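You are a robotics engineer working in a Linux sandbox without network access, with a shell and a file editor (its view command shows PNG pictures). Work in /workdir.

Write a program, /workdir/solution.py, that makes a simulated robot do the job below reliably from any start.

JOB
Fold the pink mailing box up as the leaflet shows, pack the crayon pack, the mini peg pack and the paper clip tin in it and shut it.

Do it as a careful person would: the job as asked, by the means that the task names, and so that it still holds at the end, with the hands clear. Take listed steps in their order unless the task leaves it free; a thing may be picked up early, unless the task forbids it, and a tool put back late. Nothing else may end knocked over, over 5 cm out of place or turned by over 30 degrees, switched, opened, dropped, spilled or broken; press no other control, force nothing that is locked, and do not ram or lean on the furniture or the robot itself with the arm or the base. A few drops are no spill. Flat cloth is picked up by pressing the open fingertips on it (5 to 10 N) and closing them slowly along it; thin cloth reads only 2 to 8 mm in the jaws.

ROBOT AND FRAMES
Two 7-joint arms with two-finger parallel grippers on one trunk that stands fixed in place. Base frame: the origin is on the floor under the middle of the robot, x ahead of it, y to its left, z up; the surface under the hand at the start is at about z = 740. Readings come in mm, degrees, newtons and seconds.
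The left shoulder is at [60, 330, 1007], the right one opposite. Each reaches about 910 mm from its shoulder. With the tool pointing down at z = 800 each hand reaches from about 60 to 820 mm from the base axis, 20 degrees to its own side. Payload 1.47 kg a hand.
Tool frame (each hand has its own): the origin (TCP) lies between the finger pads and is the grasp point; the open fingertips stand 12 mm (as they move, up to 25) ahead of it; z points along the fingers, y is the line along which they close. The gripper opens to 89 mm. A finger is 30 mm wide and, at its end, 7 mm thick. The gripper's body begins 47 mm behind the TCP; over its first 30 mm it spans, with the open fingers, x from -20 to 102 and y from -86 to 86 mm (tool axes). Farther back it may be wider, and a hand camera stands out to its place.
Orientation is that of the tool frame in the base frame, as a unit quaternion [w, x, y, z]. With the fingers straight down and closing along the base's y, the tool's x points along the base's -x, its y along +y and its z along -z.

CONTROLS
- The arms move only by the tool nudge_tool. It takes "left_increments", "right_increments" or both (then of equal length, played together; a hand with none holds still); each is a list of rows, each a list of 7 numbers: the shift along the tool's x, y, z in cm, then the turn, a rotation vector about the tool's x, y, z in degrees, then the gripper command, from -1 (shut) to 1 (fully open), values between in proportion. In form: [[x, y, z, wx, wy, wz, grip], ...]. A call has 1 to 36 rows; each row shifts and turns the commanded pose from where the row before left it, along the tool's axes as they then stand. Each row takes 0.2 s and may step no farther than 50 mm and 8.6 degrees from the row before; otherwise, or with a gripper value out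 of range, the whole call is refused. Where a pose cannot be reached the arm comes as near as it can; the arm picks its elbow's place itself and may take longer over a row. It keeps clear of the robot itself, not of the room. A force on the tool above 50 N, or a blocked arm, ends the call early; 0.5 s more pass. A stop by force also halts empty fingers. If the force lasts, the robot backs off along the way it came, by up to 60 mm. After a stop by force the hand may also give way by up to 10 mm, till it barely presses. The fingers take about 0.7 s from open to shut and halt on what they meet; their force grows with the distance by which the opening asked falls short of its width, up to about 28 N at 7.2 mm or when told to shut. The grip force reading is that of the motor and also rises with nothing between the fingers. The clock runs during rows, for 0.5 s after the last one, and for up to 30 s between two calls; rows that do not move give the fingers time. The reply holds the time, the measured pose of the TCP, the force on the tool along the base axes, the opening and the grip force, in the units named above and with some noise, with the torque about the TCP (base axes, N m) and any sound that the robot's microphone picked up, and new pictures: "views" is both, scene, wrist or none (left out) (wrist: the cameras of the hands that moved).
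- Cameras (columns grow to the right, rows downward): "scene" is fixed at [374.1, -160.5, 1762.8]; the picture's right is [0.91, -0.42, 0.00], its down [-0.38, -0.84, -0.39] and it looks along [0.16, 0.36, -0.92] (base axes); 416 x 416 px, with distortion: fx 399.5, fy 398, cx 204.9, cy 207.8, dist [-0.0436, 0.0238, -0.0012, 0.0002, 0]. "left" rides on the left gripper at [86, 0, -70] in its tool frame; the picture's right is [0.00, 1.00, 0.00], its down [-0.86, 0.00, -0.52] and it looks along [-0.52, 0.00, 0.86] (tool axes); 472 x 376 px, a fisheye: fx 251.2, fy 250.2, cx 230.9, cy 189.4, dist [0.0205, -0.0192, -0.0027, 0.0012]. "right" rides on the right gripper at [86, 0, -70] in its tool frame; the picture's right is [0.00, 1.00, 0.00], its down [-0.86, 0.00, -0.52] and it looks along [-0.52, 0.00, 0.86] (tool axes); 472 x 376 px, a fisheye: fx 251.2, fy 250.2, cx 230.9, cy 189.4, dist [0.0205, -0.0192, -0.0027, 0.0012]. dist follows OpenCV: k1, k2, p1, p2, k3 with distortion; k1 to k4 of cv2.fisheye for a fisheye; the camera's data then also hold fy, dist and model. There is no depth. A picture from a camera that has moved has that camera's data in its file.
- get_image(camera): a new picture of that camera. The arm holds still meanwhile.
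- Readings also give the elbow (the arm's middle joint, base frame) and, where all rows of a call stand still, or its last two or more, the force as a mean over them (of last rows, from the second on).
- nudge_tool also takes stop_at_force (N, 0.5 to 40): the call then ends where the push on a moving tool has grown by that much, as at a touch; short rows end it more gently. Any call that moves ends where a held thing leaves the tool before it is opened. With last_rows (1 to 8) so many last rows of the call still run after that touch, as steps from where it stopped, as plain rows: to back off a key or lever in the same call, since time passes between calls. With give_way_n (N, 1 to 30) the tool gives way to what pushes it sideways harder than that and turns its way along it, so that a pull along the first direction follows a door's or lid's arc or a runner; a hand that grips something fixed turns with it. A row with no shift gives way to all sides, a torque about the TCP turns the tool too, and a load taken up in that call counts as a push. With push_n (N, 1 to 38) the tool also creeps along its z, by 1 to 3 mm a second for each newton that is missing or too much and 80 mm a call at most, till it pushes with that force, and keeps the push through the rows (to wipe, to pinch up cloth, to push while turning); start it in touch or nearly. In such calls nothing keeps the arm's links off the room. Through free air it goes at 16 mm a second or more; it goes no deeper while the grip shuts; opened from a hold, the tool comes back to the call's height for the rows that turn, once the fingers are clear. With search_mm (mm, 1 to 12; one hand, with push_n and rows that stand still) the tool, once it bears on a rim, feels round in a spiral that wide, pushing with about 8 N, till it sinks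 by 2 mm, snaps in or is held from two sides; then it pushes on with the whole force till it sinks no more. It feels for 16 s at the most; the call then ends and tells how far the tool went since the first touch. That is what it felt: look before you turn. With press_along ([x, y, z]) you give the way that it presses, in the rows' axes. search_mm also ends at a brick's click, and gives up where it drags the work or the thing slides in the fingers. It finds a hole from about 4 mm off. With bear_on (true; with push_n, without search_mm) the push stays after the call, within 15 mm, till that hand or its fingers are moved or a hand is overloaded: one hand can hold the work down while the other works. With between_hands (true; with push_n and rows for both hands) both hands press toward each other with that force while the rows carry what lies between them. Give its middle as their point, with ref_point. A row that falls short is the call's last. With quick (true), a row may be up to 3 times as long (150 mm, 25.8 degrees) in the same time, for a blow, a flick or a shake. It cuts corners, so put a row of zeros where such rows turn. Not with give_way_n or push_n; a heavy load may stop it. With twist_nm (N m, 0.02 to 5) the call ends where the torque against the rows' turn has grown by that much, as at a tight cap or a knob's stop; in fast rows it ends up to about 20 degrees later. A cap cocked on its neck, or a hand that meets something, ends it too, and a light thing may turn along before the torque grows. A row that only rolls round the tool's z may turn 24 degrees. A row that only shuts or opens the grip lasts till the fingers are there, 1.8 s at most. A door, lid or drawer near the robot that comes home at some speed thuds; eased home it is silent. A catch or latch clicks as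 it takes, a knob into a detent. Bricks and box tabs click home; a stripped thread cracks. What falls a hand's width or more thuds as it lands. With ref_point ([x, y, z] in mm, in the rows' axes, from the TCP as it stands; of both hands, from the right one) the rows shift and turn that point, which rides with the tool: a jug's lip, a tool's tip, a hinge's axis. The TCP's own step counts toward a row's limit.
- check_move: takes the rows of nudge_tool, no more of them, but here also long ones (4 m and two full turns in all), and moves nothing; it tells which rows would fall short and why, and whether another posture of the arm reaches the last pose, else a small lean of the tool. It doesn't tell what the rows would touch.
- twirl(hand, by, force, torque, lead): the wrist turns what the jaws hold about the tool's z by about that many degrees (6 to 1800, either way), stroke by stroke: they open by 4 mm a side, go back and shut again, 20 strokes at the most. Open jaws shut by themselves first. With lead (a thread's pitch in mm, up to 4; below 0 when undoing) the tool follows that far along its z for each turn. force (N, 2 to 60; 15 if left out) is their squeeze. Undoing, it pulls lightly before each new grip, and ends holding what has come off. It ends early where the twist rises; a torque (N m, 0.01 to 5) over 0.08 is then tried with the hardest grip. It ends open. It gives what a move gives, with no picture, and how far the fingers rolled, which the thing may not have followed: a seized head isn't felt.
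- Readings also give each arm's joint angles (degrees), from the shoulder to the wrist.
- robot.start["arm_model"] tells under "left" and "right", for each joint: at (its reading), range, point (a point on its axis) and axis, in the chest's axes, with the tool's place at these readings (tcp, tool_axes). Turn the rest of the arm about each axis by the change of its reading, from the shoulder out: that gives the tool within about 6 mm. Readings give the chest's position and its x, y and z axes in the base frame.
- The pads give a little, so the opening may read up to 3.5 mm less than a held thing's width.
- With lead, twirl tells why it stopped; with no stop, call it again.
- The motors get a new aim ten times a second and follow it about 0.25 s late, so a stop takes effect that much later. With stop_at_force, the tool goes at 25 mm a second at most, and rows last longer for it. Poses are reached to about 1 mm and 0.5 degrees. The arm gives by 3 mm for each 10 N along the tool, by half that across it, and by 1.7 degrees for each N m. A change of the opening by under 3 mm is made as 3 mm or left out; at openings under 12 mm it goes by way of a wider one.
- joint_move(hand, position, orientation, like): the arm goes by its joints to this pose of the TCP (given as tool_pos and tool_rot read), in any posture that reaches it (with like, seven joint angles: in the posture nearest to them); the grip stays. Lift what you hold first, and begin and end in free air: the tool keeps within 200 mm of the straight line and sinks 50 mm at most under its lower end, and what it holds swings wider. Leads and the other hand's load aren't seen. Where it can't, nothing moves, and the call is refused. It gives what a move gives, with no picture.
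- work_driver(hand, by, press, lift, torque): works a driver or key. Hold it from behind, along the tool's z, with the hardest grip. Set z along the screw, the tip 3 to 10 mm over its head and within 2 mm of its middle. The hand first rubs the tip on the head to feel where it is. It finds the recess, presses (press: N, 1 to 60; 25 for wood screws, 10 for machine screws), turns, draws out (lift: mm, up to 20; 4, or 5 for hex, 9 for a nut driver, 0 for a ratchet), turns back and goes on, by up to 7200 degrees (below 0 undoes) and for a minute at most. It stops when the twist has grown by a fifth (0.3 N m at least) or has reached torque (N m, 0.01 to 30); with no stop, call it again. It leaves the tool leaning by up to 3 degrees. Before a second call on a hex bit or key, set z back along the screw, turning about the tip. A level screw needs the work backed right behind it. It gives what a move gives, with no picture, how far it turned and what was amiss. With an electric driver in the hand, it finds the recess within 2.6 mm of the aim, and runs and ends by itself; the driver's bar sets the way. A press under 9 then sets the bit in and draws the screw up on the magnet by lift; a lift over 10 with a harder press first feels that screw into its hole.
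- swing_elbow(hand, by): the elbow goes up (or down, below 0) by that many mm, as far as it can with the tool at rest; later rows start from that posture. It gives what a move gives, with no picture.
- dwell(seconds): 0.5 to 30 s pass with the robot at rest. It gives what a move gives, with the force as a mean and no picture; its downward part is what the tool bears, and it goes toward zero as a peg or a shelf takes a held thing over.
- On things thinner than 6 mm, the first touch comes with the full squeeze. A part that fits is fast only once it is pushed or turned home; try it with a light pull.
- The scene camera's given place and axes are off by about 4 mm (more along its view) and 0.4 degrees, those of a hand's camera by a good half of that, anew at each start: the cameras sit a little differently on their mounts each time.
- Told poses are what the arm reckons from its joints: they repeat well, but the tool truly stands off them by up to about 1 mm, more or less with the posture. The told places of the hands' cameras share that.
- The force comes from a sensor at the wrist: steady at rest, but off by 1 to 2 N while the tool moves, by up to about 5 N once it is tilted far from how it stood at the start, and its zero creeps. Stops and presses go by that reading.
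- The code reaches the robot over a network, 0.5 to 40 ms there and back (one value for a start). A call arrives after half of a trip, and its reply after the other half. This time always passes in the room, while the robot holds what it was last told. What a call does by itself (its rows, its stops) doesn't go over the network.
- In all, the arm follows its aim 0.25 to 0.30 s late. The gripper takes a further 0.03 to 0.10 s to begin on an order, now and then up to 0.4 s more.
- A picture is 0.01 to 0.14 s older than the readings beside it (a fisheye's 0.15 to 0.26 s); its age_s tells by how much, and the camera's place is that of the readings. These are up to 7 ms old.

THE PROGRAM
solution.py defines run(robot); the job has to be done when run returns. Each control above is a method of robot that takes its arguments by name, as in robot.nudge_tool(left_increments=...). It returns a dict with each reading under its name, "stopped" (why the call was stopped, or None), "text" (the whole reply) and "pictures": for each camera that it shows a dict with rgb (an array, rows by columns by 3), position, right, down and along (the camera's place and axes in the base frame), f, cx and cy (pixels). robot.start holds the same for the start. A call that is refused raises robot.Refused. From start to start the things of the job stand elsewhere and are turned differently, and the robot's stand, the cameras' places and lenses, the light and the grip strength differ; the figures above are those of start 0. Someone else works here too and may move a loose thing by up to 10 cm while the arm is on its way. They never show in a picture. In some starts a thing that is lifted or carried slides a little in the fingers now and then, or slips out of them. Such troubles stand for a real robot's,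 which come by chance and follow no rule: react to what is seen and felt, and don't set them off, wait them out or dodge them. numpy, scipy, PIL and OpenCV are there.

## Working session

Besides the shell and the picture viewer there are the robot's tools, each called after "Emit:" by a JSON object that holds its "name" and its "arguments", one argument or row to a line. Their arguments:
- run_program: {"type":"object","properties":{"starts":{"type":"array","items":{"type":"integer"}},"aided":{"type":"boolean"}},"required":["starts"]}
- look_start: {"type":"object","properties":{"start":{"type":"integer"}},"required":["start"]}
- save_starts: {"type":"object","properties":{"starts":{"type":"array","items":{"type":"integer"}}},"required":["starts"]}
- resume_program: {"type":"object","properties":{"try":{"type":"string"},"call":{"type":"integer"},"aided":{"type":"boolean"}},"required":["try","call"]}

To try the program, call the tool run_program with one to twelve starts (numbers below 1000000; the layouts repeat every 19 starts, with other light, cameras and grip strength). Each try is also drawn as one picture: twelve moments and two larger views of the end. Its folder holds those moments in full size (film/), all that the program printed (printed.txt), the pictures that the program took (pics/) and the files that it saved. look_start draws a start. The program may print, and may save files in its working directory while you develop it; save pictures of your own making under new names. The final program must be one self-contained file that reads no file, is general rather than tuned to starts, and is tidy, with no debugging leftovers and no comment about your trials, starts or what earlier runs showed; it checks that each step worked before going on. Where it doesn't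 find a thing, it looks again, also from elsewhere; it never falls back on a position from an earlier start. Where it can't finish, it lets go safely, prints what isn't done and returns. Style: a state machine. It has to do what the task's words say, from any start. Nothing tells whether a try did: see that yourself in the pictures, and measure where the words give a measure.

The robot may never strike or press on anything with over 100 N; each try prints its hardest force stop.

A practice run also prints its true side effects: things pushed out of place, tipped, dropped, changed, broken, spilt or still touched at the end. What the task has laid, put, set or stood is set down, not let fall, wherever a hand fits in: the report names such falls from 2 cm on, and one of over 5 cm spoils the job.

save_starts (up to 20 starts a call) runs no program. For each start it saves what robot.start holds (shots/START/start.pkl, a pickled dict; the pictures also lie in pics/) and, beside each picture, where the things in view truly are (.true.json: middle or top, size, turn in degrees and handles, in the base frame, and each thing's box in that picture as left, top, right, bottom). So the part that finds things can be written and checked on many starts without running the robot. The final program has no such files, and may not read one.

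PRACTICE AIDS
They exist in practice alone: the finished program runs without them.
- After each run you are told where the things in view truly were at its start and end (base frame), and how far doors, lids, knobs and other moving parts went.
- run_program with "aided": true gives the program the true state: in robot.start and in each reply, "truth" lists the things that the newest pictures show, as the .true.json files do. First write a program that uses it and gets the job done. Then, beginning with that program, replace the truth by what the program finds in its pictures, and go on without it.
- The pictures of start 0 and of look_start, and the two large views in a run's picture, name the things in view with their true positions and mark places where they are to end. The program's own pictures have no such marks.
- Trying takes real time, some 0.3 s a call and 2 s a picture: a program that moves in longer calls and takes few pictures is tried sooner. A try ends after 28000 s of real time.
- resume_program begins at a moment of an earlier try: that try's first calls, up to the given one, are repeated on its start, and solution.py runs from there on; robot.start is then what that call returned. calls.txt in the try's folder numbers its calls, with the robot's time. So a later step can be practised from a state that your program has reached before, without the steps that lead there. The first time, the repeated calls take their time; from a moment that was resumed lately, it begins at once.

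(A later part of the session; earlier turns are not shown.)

```bash
cd /workdir && sed -n 520,820p src/f_job.py
```

```text
        """Stands the sides upright, then lifts the front wall by the inner wall's edge."""
        arms, hand = self.arms, FRONT_HAND
        self.hold_from_behind()
        for sign in (1, -1):
            outside, upright, off = (self.box.pose((0, sign * y, 36), downward(0), SHUT_TIP) for y in (128, 98, 110))
            self.travel(hand, *outside, 0)
            arms.move(hand, [upright, STILL, off], step=6)
            self.angles[side(sign)] = 79
        self.inspect(hand, 130)
        fold, wall = Fold(hand, 'inner wall', 0, 90), PANELS['front wall']
        self.expect({'front wall': 46})
        self.scoop(fold, 58, 13)

        def lifting(front, inner):
            ray = wall.ray(front + inner)
            edge = wall.hinge + 60 * wall.ray(front) + 50.5 * ray + CARD / 2 * wall.ray(front + inner - 90)
            return fold.at(self.box, edge + 16 * (fold.slanted[:, 2] if front + inner < 66 else -ray))

        way = [lifting(0, 30), lifting(8, 38), lifting(16, 45)] + [lifting(a, 50) for a in steps(16, 88, 9)]
        arms.move(hand, way, step=8)
        arms.wait(3)
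        away = [fold.at(self.box, vec(135, 0, z)) for z in (100, 125)]
        arms.move(hand, [lifting(angle, 50) for angle in (70, 55, 40)] + away, step=12)
        self.angles.update({'wall top': 3, 'inner wall': 20})
        self.inspect(hand, 150, 190)
        self.need('front wall', 30)
        return 'roll_front'

    def press_back_ears(self):
        """Draws both sides upright by their back ears; that lowers the front ears out of the way."""
        stages = [(-65, 85, 89), *np.linspace((-65, 66, 89), (-60, 41, 62), 10)]
        rot = downward(180, 180, 10)
        poses = [(*self.box.pose((x, 0, z), rot, (0, 0, tip(width))), width) for x, z, width in stages]
        self.unload(BACK_HAND)
        self.arms.move(BACK_HAND, [self.box.pose((-40, 0, 85), downward(180, 180, 25), SHUT_TIP), *poses[:2]])
        self.arms.move(BACK_HAND, poses[2:] + [STILL] * 2)

    def roll_front(self):
        """Rolls the inner wall over the ears and pinches the double wall."""
        arms, hand, wall = self.arms, FRONT_HAND, PANELS['front wall']

        def straddling(point, lean, width):
            rot = downward(90, 0, lean)
            return *self.box.pose((point[0], 28, point[2]), rot, fingertip(rot, width, -EX)), width

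        def rolling(angle, off=0):
            """A fingertip gives way to a push on its back, so the hand leans to take the card on its pad."""
            hinge = vec(np.interp(angle, (120, 200), (65, 62)), 0, np.interp(angle, (120, 200), (62, 59)))
            point = hinge + np.interp(angle, (120, 200), (41, 38)) * wall.ray(angle) + CARD / 2 * wall.ray(angle - 90)
            lean, outer = np.interp(angle, (130, 190, 240), (50, 22, 0)), np.interp(angle, (180, 200), (76, 70.5))
            return straddling(point + off * EX, lean, max(13, (outer - point[0]) / cos(lean)))

        if BACK_HAND not in self.holds:
            self.hold_from_behind()
        if self.angles['inner wall'] < 45:
            way = [straddling(wall.hinge + 97 * wall.ray(angle), 50, 50) for angle in range(38, 91, 13)]
            way += [rolling(angle) for angle in (125, 135, 145)]
        else:
            way = [rolling(155, 55)]
        self.travel(hand, *way[0])
        arms.move(hand, way + [rolling(angle) for angle in range(155, 186, 10)], step=8)
        self.press_back_ears()
        for angle in range(200, 271, 10):
            arms.move(hand, [rolling(angle)] * 2, step=4)
            for _ in range(6):
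                if arms.force(hand)[2] > 22:
                    arms.wait(1)
        if arms.width(hand) > 24:
            raise Trouble('the inner wall does not go down')
        arms.move(hand, [self.box.pose((EAR_HINGE, 28, 20), downward(90, 90, 20), SHUT_TIP)], angle=5)
        arms.grip(hand, 8)
        return 'lock_front'

    def lock_front(self):
        """Presses on the top of the pinched wall till its tabs click into the bottom, and then home.

        The pinching fingers help by sliding down. A hard press is aimed a little inward, since the
        leaning hand would else tip the box.
        """
        arms, hand, heard = self.arms, BACK_HAND, ''
        top, rot = self.box.pose((63, -42, 58), downward(180, -150, 22), SHUT_TIP)
        inward = self.box.axes @ downward(180, -150, -19)[:, 2]
        arms.shift(hand, 45 * EZ, step=10)
        arms.arrive(hand, [(*self.box.pose((-40, -20, 85), downward(180, 180, 25), SHUT_TIP), 0)])
        for direction, forces in ((-EZ, (12, 20, 28)), (inward, (24, 36, 36))):
            arms.arrive(hand, [(top + 28 * EZ, rot)], step=20)
            self.touch_down(hand, top, 12)
            for force in forces:
                if 'click' not in heard:
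                    arms.push(hand, [STILL] * 5, force, direction, bear_on=True)
                    heard += arms.reply['text']
                if 'click' not in heard:
                    arms.move(FRONT_HAND, [(arms.aim[FRONT_HAND][0] - 3.5 * EZ, None), STILL, STILL], step=2)
                    heard += arms.reply['text']
        arms.grip(FRONT_HAND, 18)
        for force in (16, 30):
            arms.push(hand, [STILL] * 5, force, inward, bear_on=True)
        arms.move(hand, [(top + 40 * EZ, rot)], step=10)
        arms.arrive(hand, [(self.box.world((-50, -40, 135)), rot)])
        arms.grip(FRONT_HAND, 40)
        self.angles.update(LOCKED)
        self.expect({'front wall': 90})
        self.look_round()
        self.need('front wall', 75)
        self.angles.update(LOCKED)
        self.locked = set(LOCKED)
        return 'fold_wings'

    def fold_wings(self):
        """Folds the lid's wings a little past upright, so that they clear the sides, and its flap."""
        self.hold(FRONT_HAND, (-145, 0, CARD), downward(0, 0, 18))
        self.inspect(BACK_HAND, -250, 110)
        for sign, top in product((1, -1), (161, 168)):
            if self.angles.get(wing(sign), 0) < 90:
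                self.bend(Fold(BACK_HAND, wing(sign), -203, 180), top, 6)
                self.inspect(BACK_HAND, -250, 110)
        if self.angles.get('flap', 0) < 35:
            self.bend(Fold(BACK_HAND, 'flap', 0, 90), 92, 0.5)
            self.inspect(BACK_HAND, -210)
        for name, least in (('flap', 30), (wing(1), 87), (wing(-1), 87)):
            self.need(name, least)
        return 'raise_back'

    def hold_front_wall(self):
        self.hold(FRONT_HAND, (54, 0, RIM - 1.5), downward(90, 0, 55), 18)
        self.measure([self.arms.look(hand) for hand in OTHER])

    def raise_back(self):
        """Lifts the lid by its flap till the back wall stands, so that its crease stays open."""
        arms, hand, wall = self.arms, BACK_HAND, PANELS['back wall']
        self.hold_front_wall()
        self.unsure.update(ear(-1, sign) for sign in (1, -1))
        self.inspect(hand, -130)
        for sign in (1, -1):
            if self.angles[ear(-1, sign)] < 87:
                self.bend_ear(-1, sign, 148)
        self.inspect(hand, -290)

        def pose(angle):
            rot = downward(90, 0, np.interp(angle, (0, 88), (-30, 42)))
            return self.box.pose(wall.hinge + (WALL + LID) * wall.ray(angle), rot, (0, 0, 47))

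        position, rot = pose(0)
        edge = self.middle_of_edge('flap') - tip(32) * rot[:, 2]
        self.travel(hand, edge - 15 * rot[:, 2], rot, 32)
        arms.move(hand, [(edge + 6 * rot[:, 2], rot), (position, rot)], step=8)
        if not 1 < arms.grip(hand, 0) < 7:
            raise Trouble('the flap is not between the fingers')
        self.expect({'back wall': 45})
        arms.move(hand, [pose(angle) for angle in steps(0, 88, 8)], step=20)
        arms.wait(2)
        arms.move(hand, [pose(angle) for angle in steps(88, 50, 10)], step=20)
        arms.grip(hand, 40)
        arms.shift(hand, -50 * arms.aim[hand][1][:, 2])
        self.look_round()
        self.need('back wall', 30)
        return 'pack'

    def pack(self):
        """Sets the things side by side in the box; the widest grip, on the crayon pack, comes first."""
        thing = next((thing for thing in self.things if not thing.packed), None)
        if thing is None:
            return 'lower_lid'
        if thing.fallen:
            self.unsure.add('back wall')
            self.look_round()
            self.close_look(nearer_hand(thing.frame.origin), thing)
        spots = self.box.local(thing.frame.world(thing.top))[:, :2]
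        if (spots > FLOOR_LOW).all() and (spots < FLOOR_HIGH).all() and thing.raised < THING_HEIGHT + 2:
            thing.packed = True
        elif thing.wedged:
            self.put_aside(thing)
        else:
            grasp = self.pick_up(thing)
            if grasp:
                berth = self.berth(thing, (90 if thing.round else thing.rolls[0]) - grasp.roll)
                self.carry(grasp, berth, RIM + SLIDE)
                self.set_down(grasp, berth, CARD)
        return 'pack'

    def over_lid(self, gape):
        """The back hand's pose with one finger behind the back wall and the other on the lid."""
        x = -70 + 70 * cos(40)
        z = 55 + CARD / 2 / cos(gape) + (x + HALF_DEPTH) * np.tan(np.radians(gape))
        return self.box.pose((x, 0, z), downward(90, 180, 40), (0, 35, tip(70)))

    def lower_lid(self):
        """Stands the back wall up and brings the lid down till it gapes a little."""
        arms, wall, slanted = self.arms, PANELS['back wall'], downward(90, 180, 40)
        self.look_round()
        if self.angles['back wall'] < 22:
            return 'raise_back'
        self.hold_front_wall()

        def pushing(point, width):
            return *self.box.pose(point, slanted, (0, width / 2 + 6.2, tip(width))), width

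        def raising(angle):
            edge = wall.hinge + (WALL + LID) * wall.ray(angle) + CARD / 2 * wall.ray(angle - 90)
            return pushing(edge + 20 * (slanted[:, 2] if angle < 50 else -wall.ray(angle)), 0)

        def lowering(angle, radius, width):
            return pushing(LID_HINGE + radius * wall.ray(90 + angle) + CARD / 2 * wall.ray(angle), width)

        first = min(self.angles['back wall'], 50) - 15
        self.travel(BACK_HAND, *pushing(wall.hinge + 200 * wall.ray(first), 0))
        arms.move(BACK_HAND, [raising(angle) for angle in [first, *steps(first, 90, 10)]], step=20)
        stages = (8, 95, 0), (16, 85, 0), (22, 75, 20), (28, 70, 45), (33, 66, 70)
        arms.move(BACK_HAND, [lowering(*stage) for stage in stages] + [STILL] * 2, step=10)
        way = [lowering(angle, radius, 70) for angle, radius in ((40, 66), (46, 64), (52, 62), (58, 60))]
        if arms.move(BACK_HAND, way, step=4, stop_at_force=7):
            raise Trouble('the wings do not go into the box')
        self.angles.update({'back wall': 90, 'lid': 58})
        return 'tuck_flap'

    def tuck_flap(self):
        """Bends the flap in over the front wall while the other hand lowers the lid."""
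        arms, gape = self.arms, 26
        crease = LID_HINGE + LID * vec(cos(gape), 0, sin(gape))

        def tucking(angle, off=0):
            edge = crease + FLAP * vec(cos(angle), 0, -sin(angle)) + CARD / 2 * vec(sin(angle), 0, cos(angle))
            return self.box.pose((edge[0] + off, 0, max(59, edge[2] - 9)), downward(0), (-15, 0, tip(40)))

        self.unload(FRONT_HAND, 24)
        arms.shift(FRONT_HAND, self.box.axes @ vec(70, 0, 10))
        arms.move(BACK_HAND, [self.over_lid(30), self.over_lid(gape)], step=6)
        self.inspect(FRONT_HAND, 135, searches=(12, 6, 3))
        arms.move(FRONT_HAND, [(*tucking(10, 40), 40)])
        for depth in (53, 49, 45):
            arms.move(BACK_HAND, [self.over_lid(gape)], step=3)
            tucked = np.degrees(np.arccos((depth - CARD / 2 - crease[0]) / FLAP))
            if depth == 53:
                arms.move(FRONT_HAND, [tucking(10, 12), tucking(10)], step=20)
                arms.move(FRONT_HAND, [tucking(angle) for angle in steps(10, tucked - 8, 8)], step=5)
            arms.move(FRONT_HAND, [tucking(tucked), STILL], step=5)
            arms.move(BACK_HAND, [self.over_lid(angle) for angle in (22, 18, 14)] + [STILL], step=3)
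            if arms.force(BACK_HAND)[2] < 9:
                arms.shift(FRONT_HAND, self.box.axes @ vec(40, 0, 3), step=10)
                return 'press_lid'
        raise Trouble('the flap does not go in behind the front wall')

    def press_lid(self):
        arms = self.arms
        arms.move(BACK_HAND, [self.over_lid(gape) for gape in (8, 3)], step=3)
        arms.shift(BACK_HAND, -6 * EZ, step=2, stop_at_force=15)
        arms.wait(8)
        arms.shift(BACK_HAND, self.box.axes @ vec(-2, 0, 12), step=2)
        arms.shift(BACK_HAND, self.box.axes @ vec(-20, 0, 70), step=10)
        self.angles.update(dict.fromkeys(family('back wall') + [ear(-1, 1), ear(-1, -1)], 90))
        from_front, from_side = self.look_round()
        above_rim = self.box.world(grid(np.arange(-55, 51, 5), [-78], RIM + 13))
        if (from_side.read(from_side.colour(pink), above_rim) > 0.15).mean() > 0.15:
            raise Trouble('the lid stays ajar')
        if find_label(from_front, self.things[0], self.box.origin, 90)[0] > THING_SEEN:
            raise Trouble('the lid has sprung open')
        return 'finish'

    def finish(self):
        for hand in OTHER:
            self.rest(hand)
        print('The box is folded, packed and shut.')

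    def recover(self):
        """Frees the hands, looks where everything is now, and goes back to the step that failed."""
        self.let_go()
        if self.task in SPRUNG:
            self.angles.update(SPRUNG[self.task])
            self.unsure = set(SPRUNG[self.task]) - {'wall top', 'inner wall'}
        doubtful = set(self.unsure)
        if self.task == 'survey':
            self.box = None
        else:
            self.locate(range(-180, 180, 3) if self.task in ('fold_first_side', 'drag_blank') else range(-45, 46, 3))
        self.unsure = doubtful
        return self.task


def run(robot):
    job, state, failures = Job(robot), 'survey', Counter()
    for _ in range(MOST_STATES):
        job.task = state if state in TASKS else job.task
        try:
            state = getattr(job, state)()
        except (Trouble, robot.Refused) as trouble:
            print('Could not %s: %s.' % (TASKS[job.task], trouble))
            state, stage = 'recover', (job.task, sum(thing.packed for thing in job.things))
            failures[stage] += 1
            if failures[stage] == TRIES:
                break
        if state is None:
            return
    with suppress(Trouble, robot.Refused):
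        job.let_go()
    print('Not done: %s.' % ', '.join(list(TASKS.values())[list(TASKS).index(job.task):]))
```

```bash
cd /workdir && cat src/a_head.py src/d_arms.py; cat dev/ed.py dev/ls.sh dev/lp.sh
```

```text
"""Fold the pink mailing box as its leaflet shows, pack three things in it and shut it.

Lengths are in mm, angles in degrees, forces in newtons. In the box's own frame the origin lies on
the table under the middle of the bottom, x points to the front wall, y across the box and z up.
The box is first dragged to a work place where its front points to the robot's right, so that the
right hand works at the front and the left hand at the lid. One hand always holds the card down
while the other one folds; creases are bent past their aim, because the card springs back.
"""
from collections import Counter
from contextlib import suppress
from itertools import product

import cv2
import numpy as np
from scipy.ndimage import maximum_filter1d
from scipy.optimize import least_squares
from scipy.spatial import KDTree
from scipy.spatial.transform import Rotation

TABLE = 740.0
EX, _, EZ = np.eye(3)
OTHER = {'left': 'right', 'right': 'left'}
SIDE = {'left': 1, 'right': -1}
SHOULDER = {hand: np.array([60.0, 330 * sign, 1007]) for hand, sign in SIDE.items()}
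WRIST = 247.0
PLATFORM_EDGE, ROOM_WIDTH = 180.0, 520.0
FRONT_HAND, BACK_HAND = 'right', 'left'
WORK_ANGLE = -90.0


class Trouble(Exception):
    """A step did not work; it may be tried again."""


# ------------------------------------------------------------------------------------- geometry

def vec(*values):
    return np.array(values, float)


def sin(angle):
    return np.sin(np.radians(angle))


def cos(angle):
    return np.cos(np.radians(angle))


def wrap(angle, period=360):
    return (angle + period / 2) % period - period / 2


def length(vector):
    return np.linalg.norm(vector, axis=-1)


def heading(angle):
    return vec(cos(angle), sin(angle), 0)


def azimuth(vector):
    return float(np.degrees(np.arctan2(vector[1], vector[0])))


def turn(rotation_vector):
    return Rotation.from_rotvec(np.radians(rotation_vector)).as_matrix()


def turn_between(first, second):
    """The rotation vector from one orientation to another, in the axes of the first."""
    return np.degrees(Rotation.from_matrix(first.T @ second).as_rotvec())


def downward(roll, toward=0.0, lean=0.0):
    """A tool that points down with its camera at azimuth `roll`, its wrist leaning `toward`."""
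    return turn(lean * heading(toward + 90)) @ turn(roll * EZ) @ np.diag([1.0, -1.0, -1.0])


def lean_and_roll(rot):
    """Splits a downward tool's orientation into a lean (rotation vector) and a roll."""
    axis = np.cross(EZ, -rot[:, 2])
    lean = axis / (length(axis) + 1e-12) * np.degrees(np.arctan2(length(axis), -rot[2, 2]))
    return lean, azimuth(turn(-lean) @ rot[:, 0])


def steps(first, last, size):
    """Even steps of at most `size` from `first` (left out) to `last`."""
    return np.linspace(first, last, int(np.ceil(abs(last - first) / size - 1e-9)) + 1)[1:]


def grid(xs, ys, z):
    x, y = np.meshgrid(xs, ys, indexing='ij')
    return np.stack([x, y, np.full(x.shape, float(z))], -1)


class Frame:
    """A place and a heading on the table."""

    def __init__(self, x, y, angle):
        self.origin, self.angle, self.axes = vec(x, y, TABLE), float(angle), turn(angle * EZ)

    def world(self, points):
        return np.asarray(points, float) @ self.axes.T + self.origin

    def local(self, points):
        return (np.asarray(points, float) - self.origin) @ self.axes

    def moved(self, x, y, angle=0.0):
        return Frame(self.origin[0] + x, self.origin[1] + y, self.angle + angle)

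    def pose(self, point, rot, spot=(0, 0, 0)):
        """The tool pose that puts `spot` (tool axes) at `point`, both `point` and `rot` local."""
        return self.world(vec(*point) - rot @ vec(*spot)), self.axes @ rot


# ----------------------------------------------------------------------------------------- arms

HOME_JOINTS = [3, -16, 1, 112, 0, 84, 94]
STILL = (None, None, None)


def wrist_roll(hand, position, rot):
    """About what the arm's last joint reads in this pose; it must not pass 175 either way."""
    return wrap(SIDE[hand] * (lean_and_roll(rot)[1] - azimuth(position - SHOULDER[hand])))


def glide(hand, start, end, via=(), step=45):
    """Poses from `start` to `end`, rolling the way round that the wrist's range allows."""
    corners = np.array([start[0], *via, end[0]])
    marks = np.r_[0, np.cumsum(length(np.diff(corners, axis=0)) + 1e-6)]
    (first_lean, first_roll), (last_lean, _) = lean_and_roll(start[1]), lean_and_roll(end[1])
    roll = (azimuth(end[0] - SHOULDER[hand]) - azimuth(start[0] - SHOULDER[hand])
            + SIDE[hand] * (wrist_roll(hand, *end[:2]) - wrist_roll(hand, *start[:2])))
    count = int(max(marks[-1] / step, np.hypot(roll, length(last_lean - first_lean)) / 7.8)) + 1
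    return [(vec(*[np.interp(t * marks[-1], marks, column) for column in corners.T]),
             turn(first_lean + (last_lean - first_lean) * t) @ downward(first_roll + roll * t))
            for t in np.linspace(0, 1, count + 1)]


class Arms:
    """Takes the hands through waypoints: (position, orientation, opening), None for 'as it is'."""

    def __init__(self, robot):
        self.robot, self.reply = robot, robot.start
        self.cameras = {hand: Camera() for hand in OTHER}
        self.aim = {hand: (*self.pose(hand), self.width(hand)) for hand in OTHER}

    def pose(self, hand):
        w, x, y, z = self.reply[hand + '_tool_rot']
        return vec(*self.reply[hand + '_tool_pos']), Rotation.from_quat([x, y, z, w]).as_matrix()

    def width(self, hand):
        return self.reply[hand + '_width']

    def force(self, hand):
        return vec(*self.reply[hand + '_contact_force'])

    def take_pose_as_aim(self, hand):
        self.aim[hand] = (*self.pose(hand), self.aim[hand][2])

    def divide(self, hand, way, step, angle):
        """The way in single rows."""
        last, track = self.aim[hand], []
        for waypoint in way:
            position, rot, width = (old if new is None else new for old, new in zip(last, (*waypoint, None)))
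            rotation = turn_between(last[1], rot)
            count = max(1, int(np.ceil(max(length(position - last[0]) / step, length(rotation) / angle) - 1e-6)))
            track += [(last[0] + (position - last[0]) * t, last[1] @ turn(rotation * t), width)
                      for t in np.arange(1, count + 1) / count]
            last = position, rot, width
        return track

    def move(self, hand, way, step=48, angle=8.4, carrying=False, **options):
        """Follows the way; tells whether the touch asked for with stop_at_force ended it."""
        while way:
            track, last, rows = self.divide(hand, way, step, angle), self.aim[hand], []
            for position, rot, width in track[:36]:
                row = [*((position - last[0]) @ last[1] / 10), *turn_between(last[1], rot), min(width / 44.5 - 1, 1)]
                rows.append([float(value) for value in row])
                last = position, rot, width
            self.reply = self.robot.nudge_tool(**{hand + '_increments': rows}, **options)
            self.aim[hand], way, why = last, track[36:], self.reply['stopped']
            astray = length(self.pose(hand)[0] - last[0]) > 2 and length(self.force(hand)) < 2.5
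            if why or astray or 'push_n' in options:
                self.take_pose_as_aim(hand)
            if why and 'as was asked' in why:
                return True
            if why and ('left the tool' not in why or carrying):
                raise Trouble(why)
            if why:
                way = track[int(why.split('row ')[1].split()[0]) - 1:]
        return False

    def arrive(self, hand, way, **options):
        """Follows a way through free air and comes to rest at its end."""
        goal = self.divide(hand, way, 48, 8.4)[-1][0]
        self.move(hand, list(way) + [STILL] * 2, **options)
        self.take_pose_as_aim(hand)
        if length(self.pose(hand)[0] - goal) > 25:
            raise Trouble('the %s hand does not get there' % hand)

    def shift(self, hand, by, width=None, **options):
        return self.move(hand, [(self.aim[hand][0] + by, None, width)], **options)

    def grip(self, hand, width):
        """Sets the opening and gives what it reads then."""
        self.move(hand, [(None, None, width)] * 4)
        return self.width(hand)

    def push(self, hand, way, force, direction, **options):
        along = [float(value) for value in direction @ self.aim[hand][1]]
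        self.move(hand, way, push_n=force, press_along=along, **options)

    def unwind(self, hand, position, rot):
        """Goes by the joints to a pose high over the table, into the arm's roomiest posture."""
        x, y, z, w = Rotation.from_matrix(rot).as_quat().tolist()
        self.reply = self.robot.joint_move(hand=hand, position=position.tolist(), orientation=[w, x, y, z],
                                           like=HOME_JOINTS)
        self.take_pose_as_aim(hand)
        if self.reply['stopped']:
            raise Trouble(self.reply['stopped'])

    def wound_up(self, hand):
        """Whether the arm has slipped into a posture that leaves its joints little room."""
        joints = self.reply[hand + '_joint angles']
        return joints[5] < -15 or abs(joints[4]) > 150 or max(abs(joints[0]), abs(joints[2])) > 130

    def wait(self, seconds):
        self.reply = self.robot.dwell(seconds=seconds)

    def look(self, hand):
        data = self.robot.get_image(camera=hand)['pictures'][hand]
        return Picture(data, self.cameras[hand], [(*self.pose(each), self.width(each)) for each in OTHER])


def sub(f,old,new,n=1):
    s=open(f).read(); assert s.count(old)>=1,(f,old); open(f,'w').write(s.replace(old,new,n))
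def between(f,a,b,new):
    s=open(f).read(); i=s.index(a); j=s.index(b,i) if b else len(s); open(f,'w').write(s[:i]+new+s[j:])
A,B,V,D,P,J,Z=['/workdir/src/%s.py'%n for n in ('a_head','b_model','c_vision','d_arms','e_plan','f_job','z_debug')]
#!/bin/bash
# one summary per start: troubles, stops, gaps, bad measurements, clicks
for d in /workdir/runs/$1*; do echo "## ${d##*/} $(tail -1 $d/log.txt | cut -c1-22) clicks@$(grep -i click $d/log.txt | awk '{printf "%s,",$1}')"; grep -E 'TROUBLE|STOP|GAP|NOT SEEN|miss [1-9][0-9]' $d/log.txt | grep -v 'left the tool;.*zzz' | sed -E 's/ +/ /g' | cut -c1-120 | head -${2:-6}; done
#!/bin/bash
# pack log, short
for d in /workdir/runs/$1*; do echo "## ${d##*/}"; sed -n '/== pack/,$p' $d/log.txt | grep -vE '== pack|== recover|STOP|injected' | grep -vE ' m[0-9]+ err \[ ?-?[01]\.[0-9]? +-?[01]\.[0-9]? +-?0\.[0-9]? ?\] moved \[ ?-?[0-2]\.[0-9]? +-?[0-2]\.[0-9]? ?\]' | grep -vE 'miss [0-3] up| far ' | sed -E 's/ +/ /g; s/(== [a-z_]+ t=[0-9]+).*/\1/; s/in box //; s/look //; s/label/L/' | cut -c1-105 | head -${2:-40}; done
```

```bash
cd /workdir && ls runs | tail -14; cat runs/088*/log.txt | cut -c1-190 | head -60
```

```text
081_start38
081_start39
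081_start46
081_start48
081_start60
081_start61
081_start63
082_start48
083_start48
084_start48
085_start48
086_start48
087_start48
088_start48
196 == lock_front t=438 S+=92 S-=92 FE+=90 FE-=90 BE+=89 BE-=89 FW=91 WT=46 IW=127
197      l [-63.3   0.7 106.3] off 3 F [-0.2 -0.5  0.1] w 62.1 S+=92 S-=92 FE+=90 FE-=90 BE+=90 BE-=90 FW=91 WT=51 IW=124
198      l [-49.6 -20.3 107.1] off 1 F [-0.6 -0.5  0. ] w 0.0 S+=92 S-=92 FE+=90 FE-=90 BE+=90 BE-=90 FW=90 WT=53 IW=123
199      l [ 54.9 -45.9 109.1] off 1 F [-0.5 -0.4  0. ] w 0.0 S+=92 S-=92 FE+=90 FE-=90 BE+=90 BE-=90 FW=90 WT=56 IW=122
200      l [ 55.1 -46.6  92.8] off 0 F [-0.3 -0.5  0. ] w 0.0 S+=92 S-=92 FE+=90 FE-=90 BE+=90 BE-=90 FW=90 WT=56 IW=122
201      l [ 55.  -46.6  82.4] off 10 F [-0.8 -0.9  1. ] w 0.0 S+=92 S-=92 FE+=90 FE-=90 BE+=90 BE-=90 FW=90 WT=58 IW=122
202      l [ 55.7 -46.6  81.6] off 1 F [-3.5 -3.1 12.1] w 0.0 S+=92 S-=92 FE+=90 FE-=90 BE+=90 BE-=90 FW=90 WT=58 IW=121
203      r [65.8 38.  44.3] off 2 F [ 5.2 -2.9  7.7] w 9.2 S+=92 S-=92 FE+=90 FE-=90 BE+=90 BE-=90 FW=90 WT=59 IW=120
204      l [ 56.1 -46.4  81.3] off 1 F [-7.1 -5.7 20.7] w 0.0 S+=92 S-=92 FE+=90 FE-=90 BE+=90 BE-=90 FW=90 WT=60 IW=120
205      r [65.9 38.6 44.4] off 5 F [ 6.7 -5.4 14.1] w 9.2 S+=92 S-=92 FE+=90 FE-=90 BE+=90 BE-=90 FW=90 WT=60 IW=120
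206      l [ 56.5 -45.8  81. ] off 1 F [-9.5 -7.7 28.9] w 0.0 S+=92 S-=92 FE+=90 FE-=90 BE+=90 BE-=90 FW=90 WT=61 IW=119
207      r [66.1 39.1 44.2] off 9 F [ 7.7 -5.8 21.1] w 9.2 S+=92 S-=92 FE+=90 FE-=90 BE+=90 BE-=90 FW=90 WT=63 IW=117
208      l [ 53.8 -47.7  92.2] off 17 F [-0.5 -0.4  0.2] w 0.0 S+=92 S-=92 FE+=90 FE-=90 BE+=90 BE-=90 FW=90 WT=64 IW=116
209      l [ 54.7 -46.2  92.7] off 1 F [-0.6 -0.3  0.2] w 0.0 S+=92 S-=92 FE+=90 FE-=90 BE+=90 BE-=90 FW=90 WT=64 IW=116
210      l [ 54.5 -45.4  81.9] off 9 F [-1.4 -1.   1.7] w 0.0 S+=92 S-=92 FE+=90 FE-=90 BE+=90 BE-=90 FW=90 WT=63 IW=116
211      l [ 54.7 -45.6  80.6] off 1 F [-2.8 -3.  25.5] w 0.0 S+=92 S-=92 FE+=90 FE-=90 BE+=90 BE-=90 FW=90 WT=64 IW=116
212      r [65.3 39.4 44.1] off 12 F [ 2.2 -1.3  6.9] w 9.2 S+=92 S-=92 FE+=90 FE-=90 BE+=90 BE-=90 FW=90 WT=64 IW=116
213      l [ 54.5 -46.2  80. ] off 1 F [-4.7 -4.1 40.9] w 0.0 S+=92 S-=92 FE+=90 FE-=90 BE+=90 BE-=90 FW=90 WT=66 IW=113
214      r [65.4 39.5 43.5] off 15 F [ 4.3 -5.1 15.2] w 9.2 S+=92 S-=92 FE+=90 FE-=90 BE+=90 BE-=90 FW=90 WT=69 IW=111
215     heard: click, click
215      l [ 54.  -45.7  77. ] off 3 F [-4.8 -3.8 41. ] w 0.0 S+=91 S-=91 FE+=90 FE-=90 BE+=90 BE-=90 FW=90 WT=95 IW=86
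216      r [65.5 39.9 39.5] off 11 F [ 0.6 -0.1  1.1] w 18.4 S+=91 S-=91 FE+=90 FE-=90 BE+=90 BE-=90 FW=90 WT=95 IW=86
217      l [ 54.1 -45.3  77.4] off 1 F [-0.6 -0.5 18.8] w 0.0 S+=91 S-=91 FE+=90 FE-=90 BE+=90 BE-=90 FW=90 WT=95 IW=86
218      l [ 54.6 -45.7  77.1] off 1 F [-3.1 -2.1 33.2] w 0.0 S+=91 S-=91 FE+=90 FE-=90 BE+=90 BE-=90 FW=90 WT=95 IW=85
219      l [ 48.6 -50.5  97.2] off 25 F [-0.6 -0.3  0.1] w 0.0 S+=91 S-=91 FE+=90 FE-=90 BE+=90 BE-=90 FW=90 WT=93 IW=86
219         [22, 15, 28, 131, -10, 15, 148] reach 264 
220      l [-49.9 -40.5 135.6] off 1 F [-0.4 -0.5  0.2] w 0.0 S+=91 S-=91 FE+=90 FE-=90 BE+=90 BE-=90 FW=90 WT=93 IW=86
221      r [65.3 40.1 39.2] off 0 F [0.4 0.3 0.9] w 40.5 S+=91 S-=91 FE+=90 FE-=90 BE+=90 BE-=90 FW=90 WT=93 IW=86
222      l [-384.4   -8.4  219.4] off 1 F [-0.5 -0.5  0.1] w 88.7 S+=91 S-=91 FE+=90 FE-=90 BE+=90 BE-=90 FW=90 WT=93 IW=86
223      r [ 59.5   0.1 167.5] off 3 F [0.2 0.2 0.7] w 88.7 S+=91 S-=91 FE+=90 FE-=90 BE+=90 BE-=90 FW=90 WT=93 IW=86
225      r [ 19.9  69.8 170. ] off 0 F [0.2 0.1 0.7] w 88.7 S+=91 S-=91 FE+=90 FE-=90 BE+=90 BE-=90 FW=90 WT=93 IW=86
226  m01 err [-0.4  0.1 -0.2] moved [2.6 2.9] 0.6 FW 90/90 IW 90/86 
226 == fold_wings t=487 S+=91 S-=91 FE+=90 FE-=90 BE+=90 BE-=90 FW=90 WT=93 IW=86
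227      r [-137.3    0.2   56.2] off 0 F [0.3 0.6 0.7] w 0.0 S+=91 S-=91 FE+=90 FE-=90 BE+=90 BE-=90 FW=90 WT=93 IW=86
228      r [-138.3   -0.2   37.5] off 1 F [0.6 0.3 0.7] w 0.0 S+=91 S-=91 FE+=90 FE-=90 BE+=90 BE-=90 FW=90 WT=93 IW=86
229      r [-137.9    0.1   31. ] off 8 F [0.4 0.7 1.1] w 0.0 S+=91 S-=91 FE+=90 FE-=90 BE+=90 BE-=90 FW=90 WT=93 IW=86
230      r [-139.     1.    30.3] off 2 F [ 3.8 -3.8 15.5] w 0.0 S+=91 S-=91 FE+=90 FE-=90 BE+=90 BE-=90 FW=90 WT=93 IW=86
231      r [-139.8    1.7   30.1] off 1 F [ 9.  -8.7 31.1] w 0.0 S+=91 S-=91 FE+=90 FE-=90 BE+=90 BE-=90 FW=90 WT=93 IW=86
232      l [-249.9   -0.   110.4] off 0 F [-0.3 -0.6  0.2] w 88.7 S+=91 S-=91 FE+=90 FE-=90 BE+=90 BE-=90 FW=90 WT=93 IW=86
234  m02 err [-1.5 -2.6 -0.4] moved [-1.6  2. ] 0.1 IW 90/86 
235      l [-203.6  115.5   51.6] off 1 F [-0.6 -0.6  0.2] w 40.5 S+=91 S-=91 FE+=90 FE-=90 BE+=90 BE-=90 FW=90 WT=93 IW=86
236      l [-202.9  115.6   32.7] off 0 F [-0.4 -0.4  0.3] w 40.5 S+=91 S-=91 FE+=90 FE-=90 BE+=90 BE-=90 FW=90 WT=93 IW=86
237      l [-202.6  115.7   27. ] off 8 F [-0.8 -0.5  0.1] w 40.5 S+=91 S-=91 FE+=90 FE-=90 BE+=90 BE-=90 FW=90 WT=93 IW=86
238      l [-203.1  108.4   27.6] off 7 F [-0.4  6.9  0.3] w 41.7 S+=91 S-=91 FE+=90 FE-=90 BE+=90 BE-=90 W+=2 FW=90 WT=93 IW=86
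238   scoop W+ 7.2
239      l [-205.   104.7   40.8] off 2 F [-1.2  9.3 -0.1] w 42.0 S+=91 S-=91 FE+=90 FE-=90 BE+=90 BE-=90 W+=19 FW=90 WT=93 IW=86
240      l [-204.8   97.2   54. ] off 2 F [-2.   8.9  3.2] w 42.0 S+=91 S-=91 FE+=90 FE-=90 BE+=90 BE-=90 W+=39 FW=90 WT=93 IW=86
241      l [-204.6   86.6   63.8] off 1 F [-2.5  6.8  5.5] w 41.7 S+=91 S-=91 FE+=90 FE-=90 BE+=90 BE-=90 W+=58 FW=90 WT=93 IW=86
242      l [-202.4   96.6   70.3] off 8 F [-0.4 -0.6  0.2] w 40.0 S+=91 S-=91 FE+=90 FE-=90 BE+=90 BE-=90 W+=25 FW=90 WT=93 IW=86
243      l [-203.4  130.2   35.4] off 0 F [-0.7 -0.7  0.4] w 29.9 S+=91 S-=91 FE+=90 FE-=90 BE+=90 BE-=90 W+=25 FW=90 WT=93 IW=86
244      l [-202.9   48.4   43.5] off 2 F [ 0.3 -0.   3.4] w 29.9 S+=91 S-=91 FE+=90 FE-=90 BE+=90 BE-=90 W+=158 FW=90 WT=93 IW=86
246      l [-203.2   95.5   82.9] off 1 F [-0.5 -0.5 -0.2] w 30.4 S+=91 S-=91 FE+=90 FE-=90 BE+=90 BE-=90 W+=94 FW=90 WT=93 IW=86
247      l [-250.2   -0.2  109.5] off 1 F [-0.5 -0.7  0.1] w 88.7 S+=91 S-=91 FE+=90 FE-=90 BE+=90 BE-=90 W+=94 FW=90 WT=93 IW=86
249  m03 err [-1.1 -1.3 -0.3] moved [0.9 4.4] 1.0 W+ 95/94 IW 90/86 
250      l [-203.4 -115.4   53. ] off 1 F [-0.6 -0.7  0.2] w 39.6 S+=91 S-=91 FE+=90 FE-=90 BE+=90 BE-=90 W+=94 FW=90 WT=93 IW=86
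251      l [-203.1 -115.5   31.9] off 0 F [-0.3 -0.8  0. ] w 39.6 S+=91 S-=91 FE+=90 FE-=90 BE+=90 BE-=90 W+=94 FW=90 WT=93 IW=86
252      l [-202.3 -115.2   26.8] off 8 F [-0.4 -0.7  0.7] w 39.6 S+=91 S-=91 FE+=90 FE-=90 BE+=90 BE-=90 W+=94 FW=90 WT=93 IW=86
253      l [-202.4 -110.6   26.4] off 5 F [-1.8 -5.5  9. ] w 40.8 S+=91 S-=91 FE+=90 FE-=90 BE+=90 BE-=90 W+=94 FW=90 WT=93 IW=86
253   scoop W- 5.0
254      l [-204.8 -104.7   34.9] off 7 F [-2.1 -7.5 -1.4] w 40.8 S+=91 S-=91 FE+=90 FE-=90 BE+=90 BE-=90 W+=94 W-=11 FW=90 WT=93 IW=86
```

```bash
cd /workdir && cat src/z_debug.py
```

```text
# ======== development harness (not part of the final program)
import pickle, time, traceback
np.set_printoptions(precision=1, suppress=True, linewidth=200)
TN = {'right side': side(1), 'left side': side(-1), 'right front ear': ear(1, 1), 'left front ear': ear(1, -1), 'right back ear': ear(-1, 1),
      'left back ear': ear(-1, -1), 'right lid wing': wing(1), 'left lid wing': wing(-1), 'lid flap': 'flap', 'lid': 'lid', 'back wall': 'back wall',
      'front wall': 'front wall', 'wall top': 'wall top', 'inner wall': 'inner wall'}
def ab(n): return ''.join(w[0] for w in n.split()).upper() + (n[-2] if n[-1] == '1' else '')
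class Dev:
    joints = {}; truth = {}; fresh = set(); calls = 0; dumps = 0; job = None; log = None; clock = 0; state = ''; asked = []
def say(*a, loud=False):
    line = ' '.join(str(x) for x in (Dev.calls, *a))
    open('log.txt', 'a').write(line + '\n')
    if loud: print(line)
class Spy:
    def __init__(s, r):
        s.r = r; s.start = r.start; s.Refused = r.Refused; s.note(r.start)
    def note(s, rep):
        Dev.clock = rep.get('clock', Dev.clock)
        if rep.get('truth'):
            Dev.fresh = set()
            for t in rep['truth']:
                n = t['name'].replace('pink mailing box ', ''); Dev.truth[n] = t; Dev.fresh.add(n)
        for h in OTHER:
            if h + '_joint angles' in rep:
                j = vec(*rep[h + '_joint angles']); old = Dev.joints.get(h)
                if JOINTS and (old is None or np.abs(j - old)[:6].max() > JOINTS):
                    Dev.joints[h] = j; say('      J', h[0], j.astype(int), 'tcp', vec(*rep[h + '_tool_pos']).astype(int), 'elbow', vec(*rep[h + '_elbow']).astype(int))
        for l in rep['text'].split('\n'):
            if 'heard' in l: say('   ', l[:80])
        if rep.get('stopped') and 'as was asked' not in rep['stopped']: say('    STOP', rep['stopped'][:70], *(('|', *[x for h in OTHER for x in (h[0], Dev.job.box.local(vec(*rep[h + '_tool_pos'])).astype(int), (vec(*rep[h + '_contact_force']) @ Dev.job.box.axes).astype(int), rep[h + '_width'])]) if 'left the tool' not in rep['stopped'] and Dev.job.box else ()))
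        return rep
    def __getattr__(s, n):
        def f(**kw):
            Dev.calls += 1
            return s.note(getattr(s.r, n)(**kw))
        return f
def true_box():
    T = Dev.truth; t = T['pink mailing box']; c = vec(*t['centre'][:2]); th = t['yaw'] - 90
    ref = {'right side': (0, 86.5), 'left side': (0, -86.5), 'back wall': (-66.5, 0), 'front wall': (66.5, 0)}
    if abs(T.get('back wall', {}).get('now', 9)) < 1.5:
        ref['lid'] = (-120, 0)
        if abs(T.get('lid', {}).get('now', 9)) < 1.5: ref['lid flap'] = (-242, 0)
    P = [(ref[n], T[n]['pivot'][:2]) for n in ref if n in Dev.fresh] + [((0, 0), c)]
    if len(P) >= 3:
        A = np.array([p[0] for p in P], float); Q = np.array([p[1] for p in P], float); a = A - A.mean(0); q = Q - Q.mean(0)
        th = np.degrees(np.arctan2((a[:, 0] * q[:, 1] - a[:, 1] * q[:, 0]).sum(), (a * q).sum()))
        c = Q.mean(0) - turn(th * EZ)[:2, :2] @ A.mean(0)
    return Frame(*c, th), {TN[n]: T[n]['now'] for n in TN if n in T}
def tangles(): return ' '.join('%s=%.0f' % (ab(n), a) for n, a in true_box()[1].items() if abs(a) > 1.5)
def pack_pic(p):
    return dict(data={k: (np.asarray(v) if k == 'rgb' else v) for k, v in p.data.items()}, hands=p.hands, mount=p.camera.mount.copy(), white=p.camera.white, cam=id(p.camera))
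_pi = Picture.__init__
def _pinit(s, data, camera, hands):
    _pi(s, data, camera, hands); s.hands = hands
Picture.__init__ = _pinit
_measure = Worker.measure
def measure(s, pictures, *a, **kw):
    changed = set(s.unsure)
    before = (*s.box.origin[:2], s.box.angle), dict(s.angles); pics = [pack_pic(p) for p in pictures]; err = None
    try: _measure(s, pictures, *a, **kw)
    except Trouble as e: err = e
    Dev.dumps += 1
    if 'pink mailing box' in Dev.truth:
        tb, ta = true_box()
        if DUMP: pickle.dump(dict(pics=pics, locked=set(s.locked), before=before, changed=changed, args=(a[:1], {k: v for k, v in kw.items() if k != 'cameras'}), state=Dev.state, box=(*tb.origin[:2], tb.angle), angles=ta), open('m%02d.pkl' % Dev.dumps, 'wb'))
        e = np.r_[tb.local(s.box.origin)[:2], wrap(s.box.angle - tb.angle)]
        bad = ['%s %.0f/%.0f' % (ab(n), s.angles.get(n, 0), v) for n, v in ta.items() if abs(s.angles.get(n, 0) - v) > 4 or n in changed]
        say(' m%02d' % Dev.dumps, 'err', e, 'moved', Frame(*before[0]).local(tb.origin)[:2], '%.1f' % wrap(tb.angle - before[0][2]), *bad, err or '')
        if CHEAT:
            s.box = tb; s.unsure = set(); s.angles = {n: v for n, v in ta.items() if abs(v) > 3 or n in s.angles}; return
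    else:
        if DUMP: pickle.dump(dict(pics=pics, locked=set(s.locked), before=before, changed=changed, args=(a[:1], {k: v for k, v in kw.items() if k != 'cameras'}), state=Dev.state, box=(*s.box.origin[:2], s.box.angle), angles=dict(s.angles)), open('m%02d.pkl' % Dev.dumps, 'wb'))
        say(' m%02d' % Dev.dumps, s.box.origin[:2], '%.1f' % s.box.angle, *['%s=%.0f' % (ab(n), v) for n, v in s.angles.items()], err or '')
    if err: raise err
Worker.measure = measure
_spot = Worker.spot
def spot(s, pictures, thing, around=(550, 0), span=640):
    Dev.asked = []; before = thing.frame; floor = thing.floor
    r = _spot(s, pictures, thing, around, span); t = Dev.truth.get(thing.name) if thing.name in Dev.fresh or span > 200 else None
    if DUMP and span < 200: pickle.dump(dict(pics=[pack_pic(p) for p in pictures], thing=thing.name, around=around, span=span, floor=floor, fallen=thing.fallen, truth=t), open('t%03d.pkl' % Dev.calls, 'wb'))
    if span < 200 or thing.fallen or not r:
        sc = {}
        for n, x in Dev.asked: sc[n] = max(sc.get(n, -9), x)
        box = s.box or Frame(0, 0, 0)
        say('  look' if span < 200 else '  far', thing.name[:6], *['%s %.2f' % x for x in sc.items()], 'miss %.0f' % length(thing.frame.origin - before.origin) if r and before else 'NOT SEEN', 'up %.0f%s' % (thing.raised, 'W' * int(thing.wedged)) if thing.fallen else '',
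            *(('err', thing.frame.origin[:2] - t['centre'][:2], 0 if thing.round else round(wrap(thing.frame.angle - t['yaw'], 180)), 'in box', box.local(vec(*t['centre'])), 'tilt', t['tilt']) if t and thing.frame else ('at', thing.frame and box.local(thing.frame.origin)[:2])))
    return r
Worker.spot = spot
def spy_finder(name):
    f = globals()[name]
    def g(*a):
        r = f(*a); Dev.asked.append((name[5:], r[0])); return r
    globals()[name] = g
for _n in ('find_label', 'find_disc', 'find_patch'): spy_finder(_n)
_scoop = Worker.scoop
def scoop(s, fold, *a):
    p = s.arms.push; first = []
    def push(hand, *b, **k):
        p(hand, *b, **k)
        if not first: first.append(1); say('  scoop', ab(fold.name), '%.1f' % ((fold.beside(s.box)[0] - s.arms.pose(hand)[0]) @ s.box.axes @ fold.panel.ray(0)))
    s.arms.push = push
    try: _scoop(s, fold, *a)
    finally: del s.arms.push
Worker.scoop = scoop
_move = Arms.move
def move(s, hand, way, step=48, angle=8.4, **kw):
    tr = s.divide(hand, way, step, angle); o = OTHER[hand]; B = (*s.pose(o), s.width(o))
    near = [x for x in tr[::3] + tr[-1:] if length(x[0] - B[0]) < 200]
    if near and GAPS:
        g = min(hand_gap(x, B) for x in near)
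        if g < 8: say('    GAP', hand, round(g))
    r = _move(s, hand, way, step, angle, **kw)
    off = length(s.pose(hand)[0] - tr[-1][0])
    if VERBOSE or (off > 22 and not r and 'push_n' not in kw) or (off > 6 and not r and 'push_n' not in kw and (length(s.force(hand)) > 8 or reach_left(hand, *tr[-1][:2]) < 30)) or (length(s.force(hand)) > 20 and 'push_n' not in kw):
        b = Dev.job.box or Frame(0, 0, 0)
        say('    ', hand[0], b.local(s.pose(hand)[0]), 'off %.0f' % off, 'F', s.force(hand) @ b.axes, 'w', s.width(hand), tangles() if VERBOSE and 'pink mailing box' in Dev.truth else '')
        if off > 6 and not r and "push_n" not in kw and length(s.force(hand)) < 8 and (off > 20 or reach_left(hand, *tr[-1][:2]) < 30): say('       ', [int(x) for x in s.reply[hand + '_joint angles']], 'reach %.0f' % reach_left(hand, *tr[-1][:2]), s.reply['text'].split('clock')[0][:500].replace('\n', ' '))
    return r
Arms.move = move
def save_state(job):
    d = dict(box=job.box and (*job.box.origin[:2], job.box.angle), leaflet=job.leaflet and (*job.leaflet.origin[:2], job.leaflet.angle), edge=job.edge and (*job.edge.origin[:2], job.edge.angle),
             angles=job.angles, holds=job.holds, things=[(t.frame and (*t.frame.origin[:2], t.frame.angle), t.floor) for t in job.things], packed=[t.packed for t in job.things], task=job.task, unsure=sorted(job.unsure), locked=sorted(job.locked),
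             cams={h: (c.mount.tolist(), None if c.white is None else c.white.tolist()) for h, c in job.arms.cameras.items()},
             widths={h: job.arms.aim[h][2] for h in OTHER}, state=Dev.state, calls=Dev.calls, truth=Dev.truth)
    pickle.dump(d, open('s%03d.pkl' % Dev.calls, 'wb'))
def load_state(job, d):
    job.box, job.leaflet, job.edge = (Frame(*d[k]) if d[k] else None for k in ('box', 'leaflet', 'edge')); job.angles = d['angles']; job.holds = d['holds']
    for t, (f, fl) in zip(job.things, d['things']): t.frame, t.floor = f and Frame(*f), fl
    for t, p in zip(job.things, d.get('packed', ())): t.packed = p
    job.task = d.get('task', d['state']); job.unsure = set(d.get('unsure', ())); job.locked = set(d.get('locked', ()))
    for h, (m, w) in d['cams'].items():
        job.arms.cameras[h].mount = np.array(m); job.arms.cameras[h].white = w and np.array(w, np.float32); job.arms.aim[h] = (*job.arms.aim[h][:2], d['widths'][h])
    Dev.calls = d['calls']; Dev.truth = {**d['truth'], **Dev.truth}
class Halt(Exception): pass
def wrap_state(name):
    f = getattr(Job, name)
    def g(s):
        if RESUME and Dev.job is None:
            Dev.job = s; load_state(s, RESUME); return RESUME['state']
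        Dev.job = s; Dev.state = name
        if name == STOP_AT: raise Halt
        if DUMP: save_state(s)
        say('==', name, 't=%d' % Dev.clock, tangles() if 'pink mailing box' in Dev.truth else '')
        try: return f(s)
        except Trouble as e:
            say('TROUBLE', name, e)
            if HALT_ON_TROUBLE: raise Halt
            raise
    setattr(Job, name, g)
for _n in STATES: wrap_state(_n)
_run = run
def run(robot):
    try: _run(Spy(robot))
    except Halt: pass
    say('END', Dev.state, 't=%d' % Dev.clock, tangles() if 'pink mailing box' in Dev.truth else '', loud=True)
```

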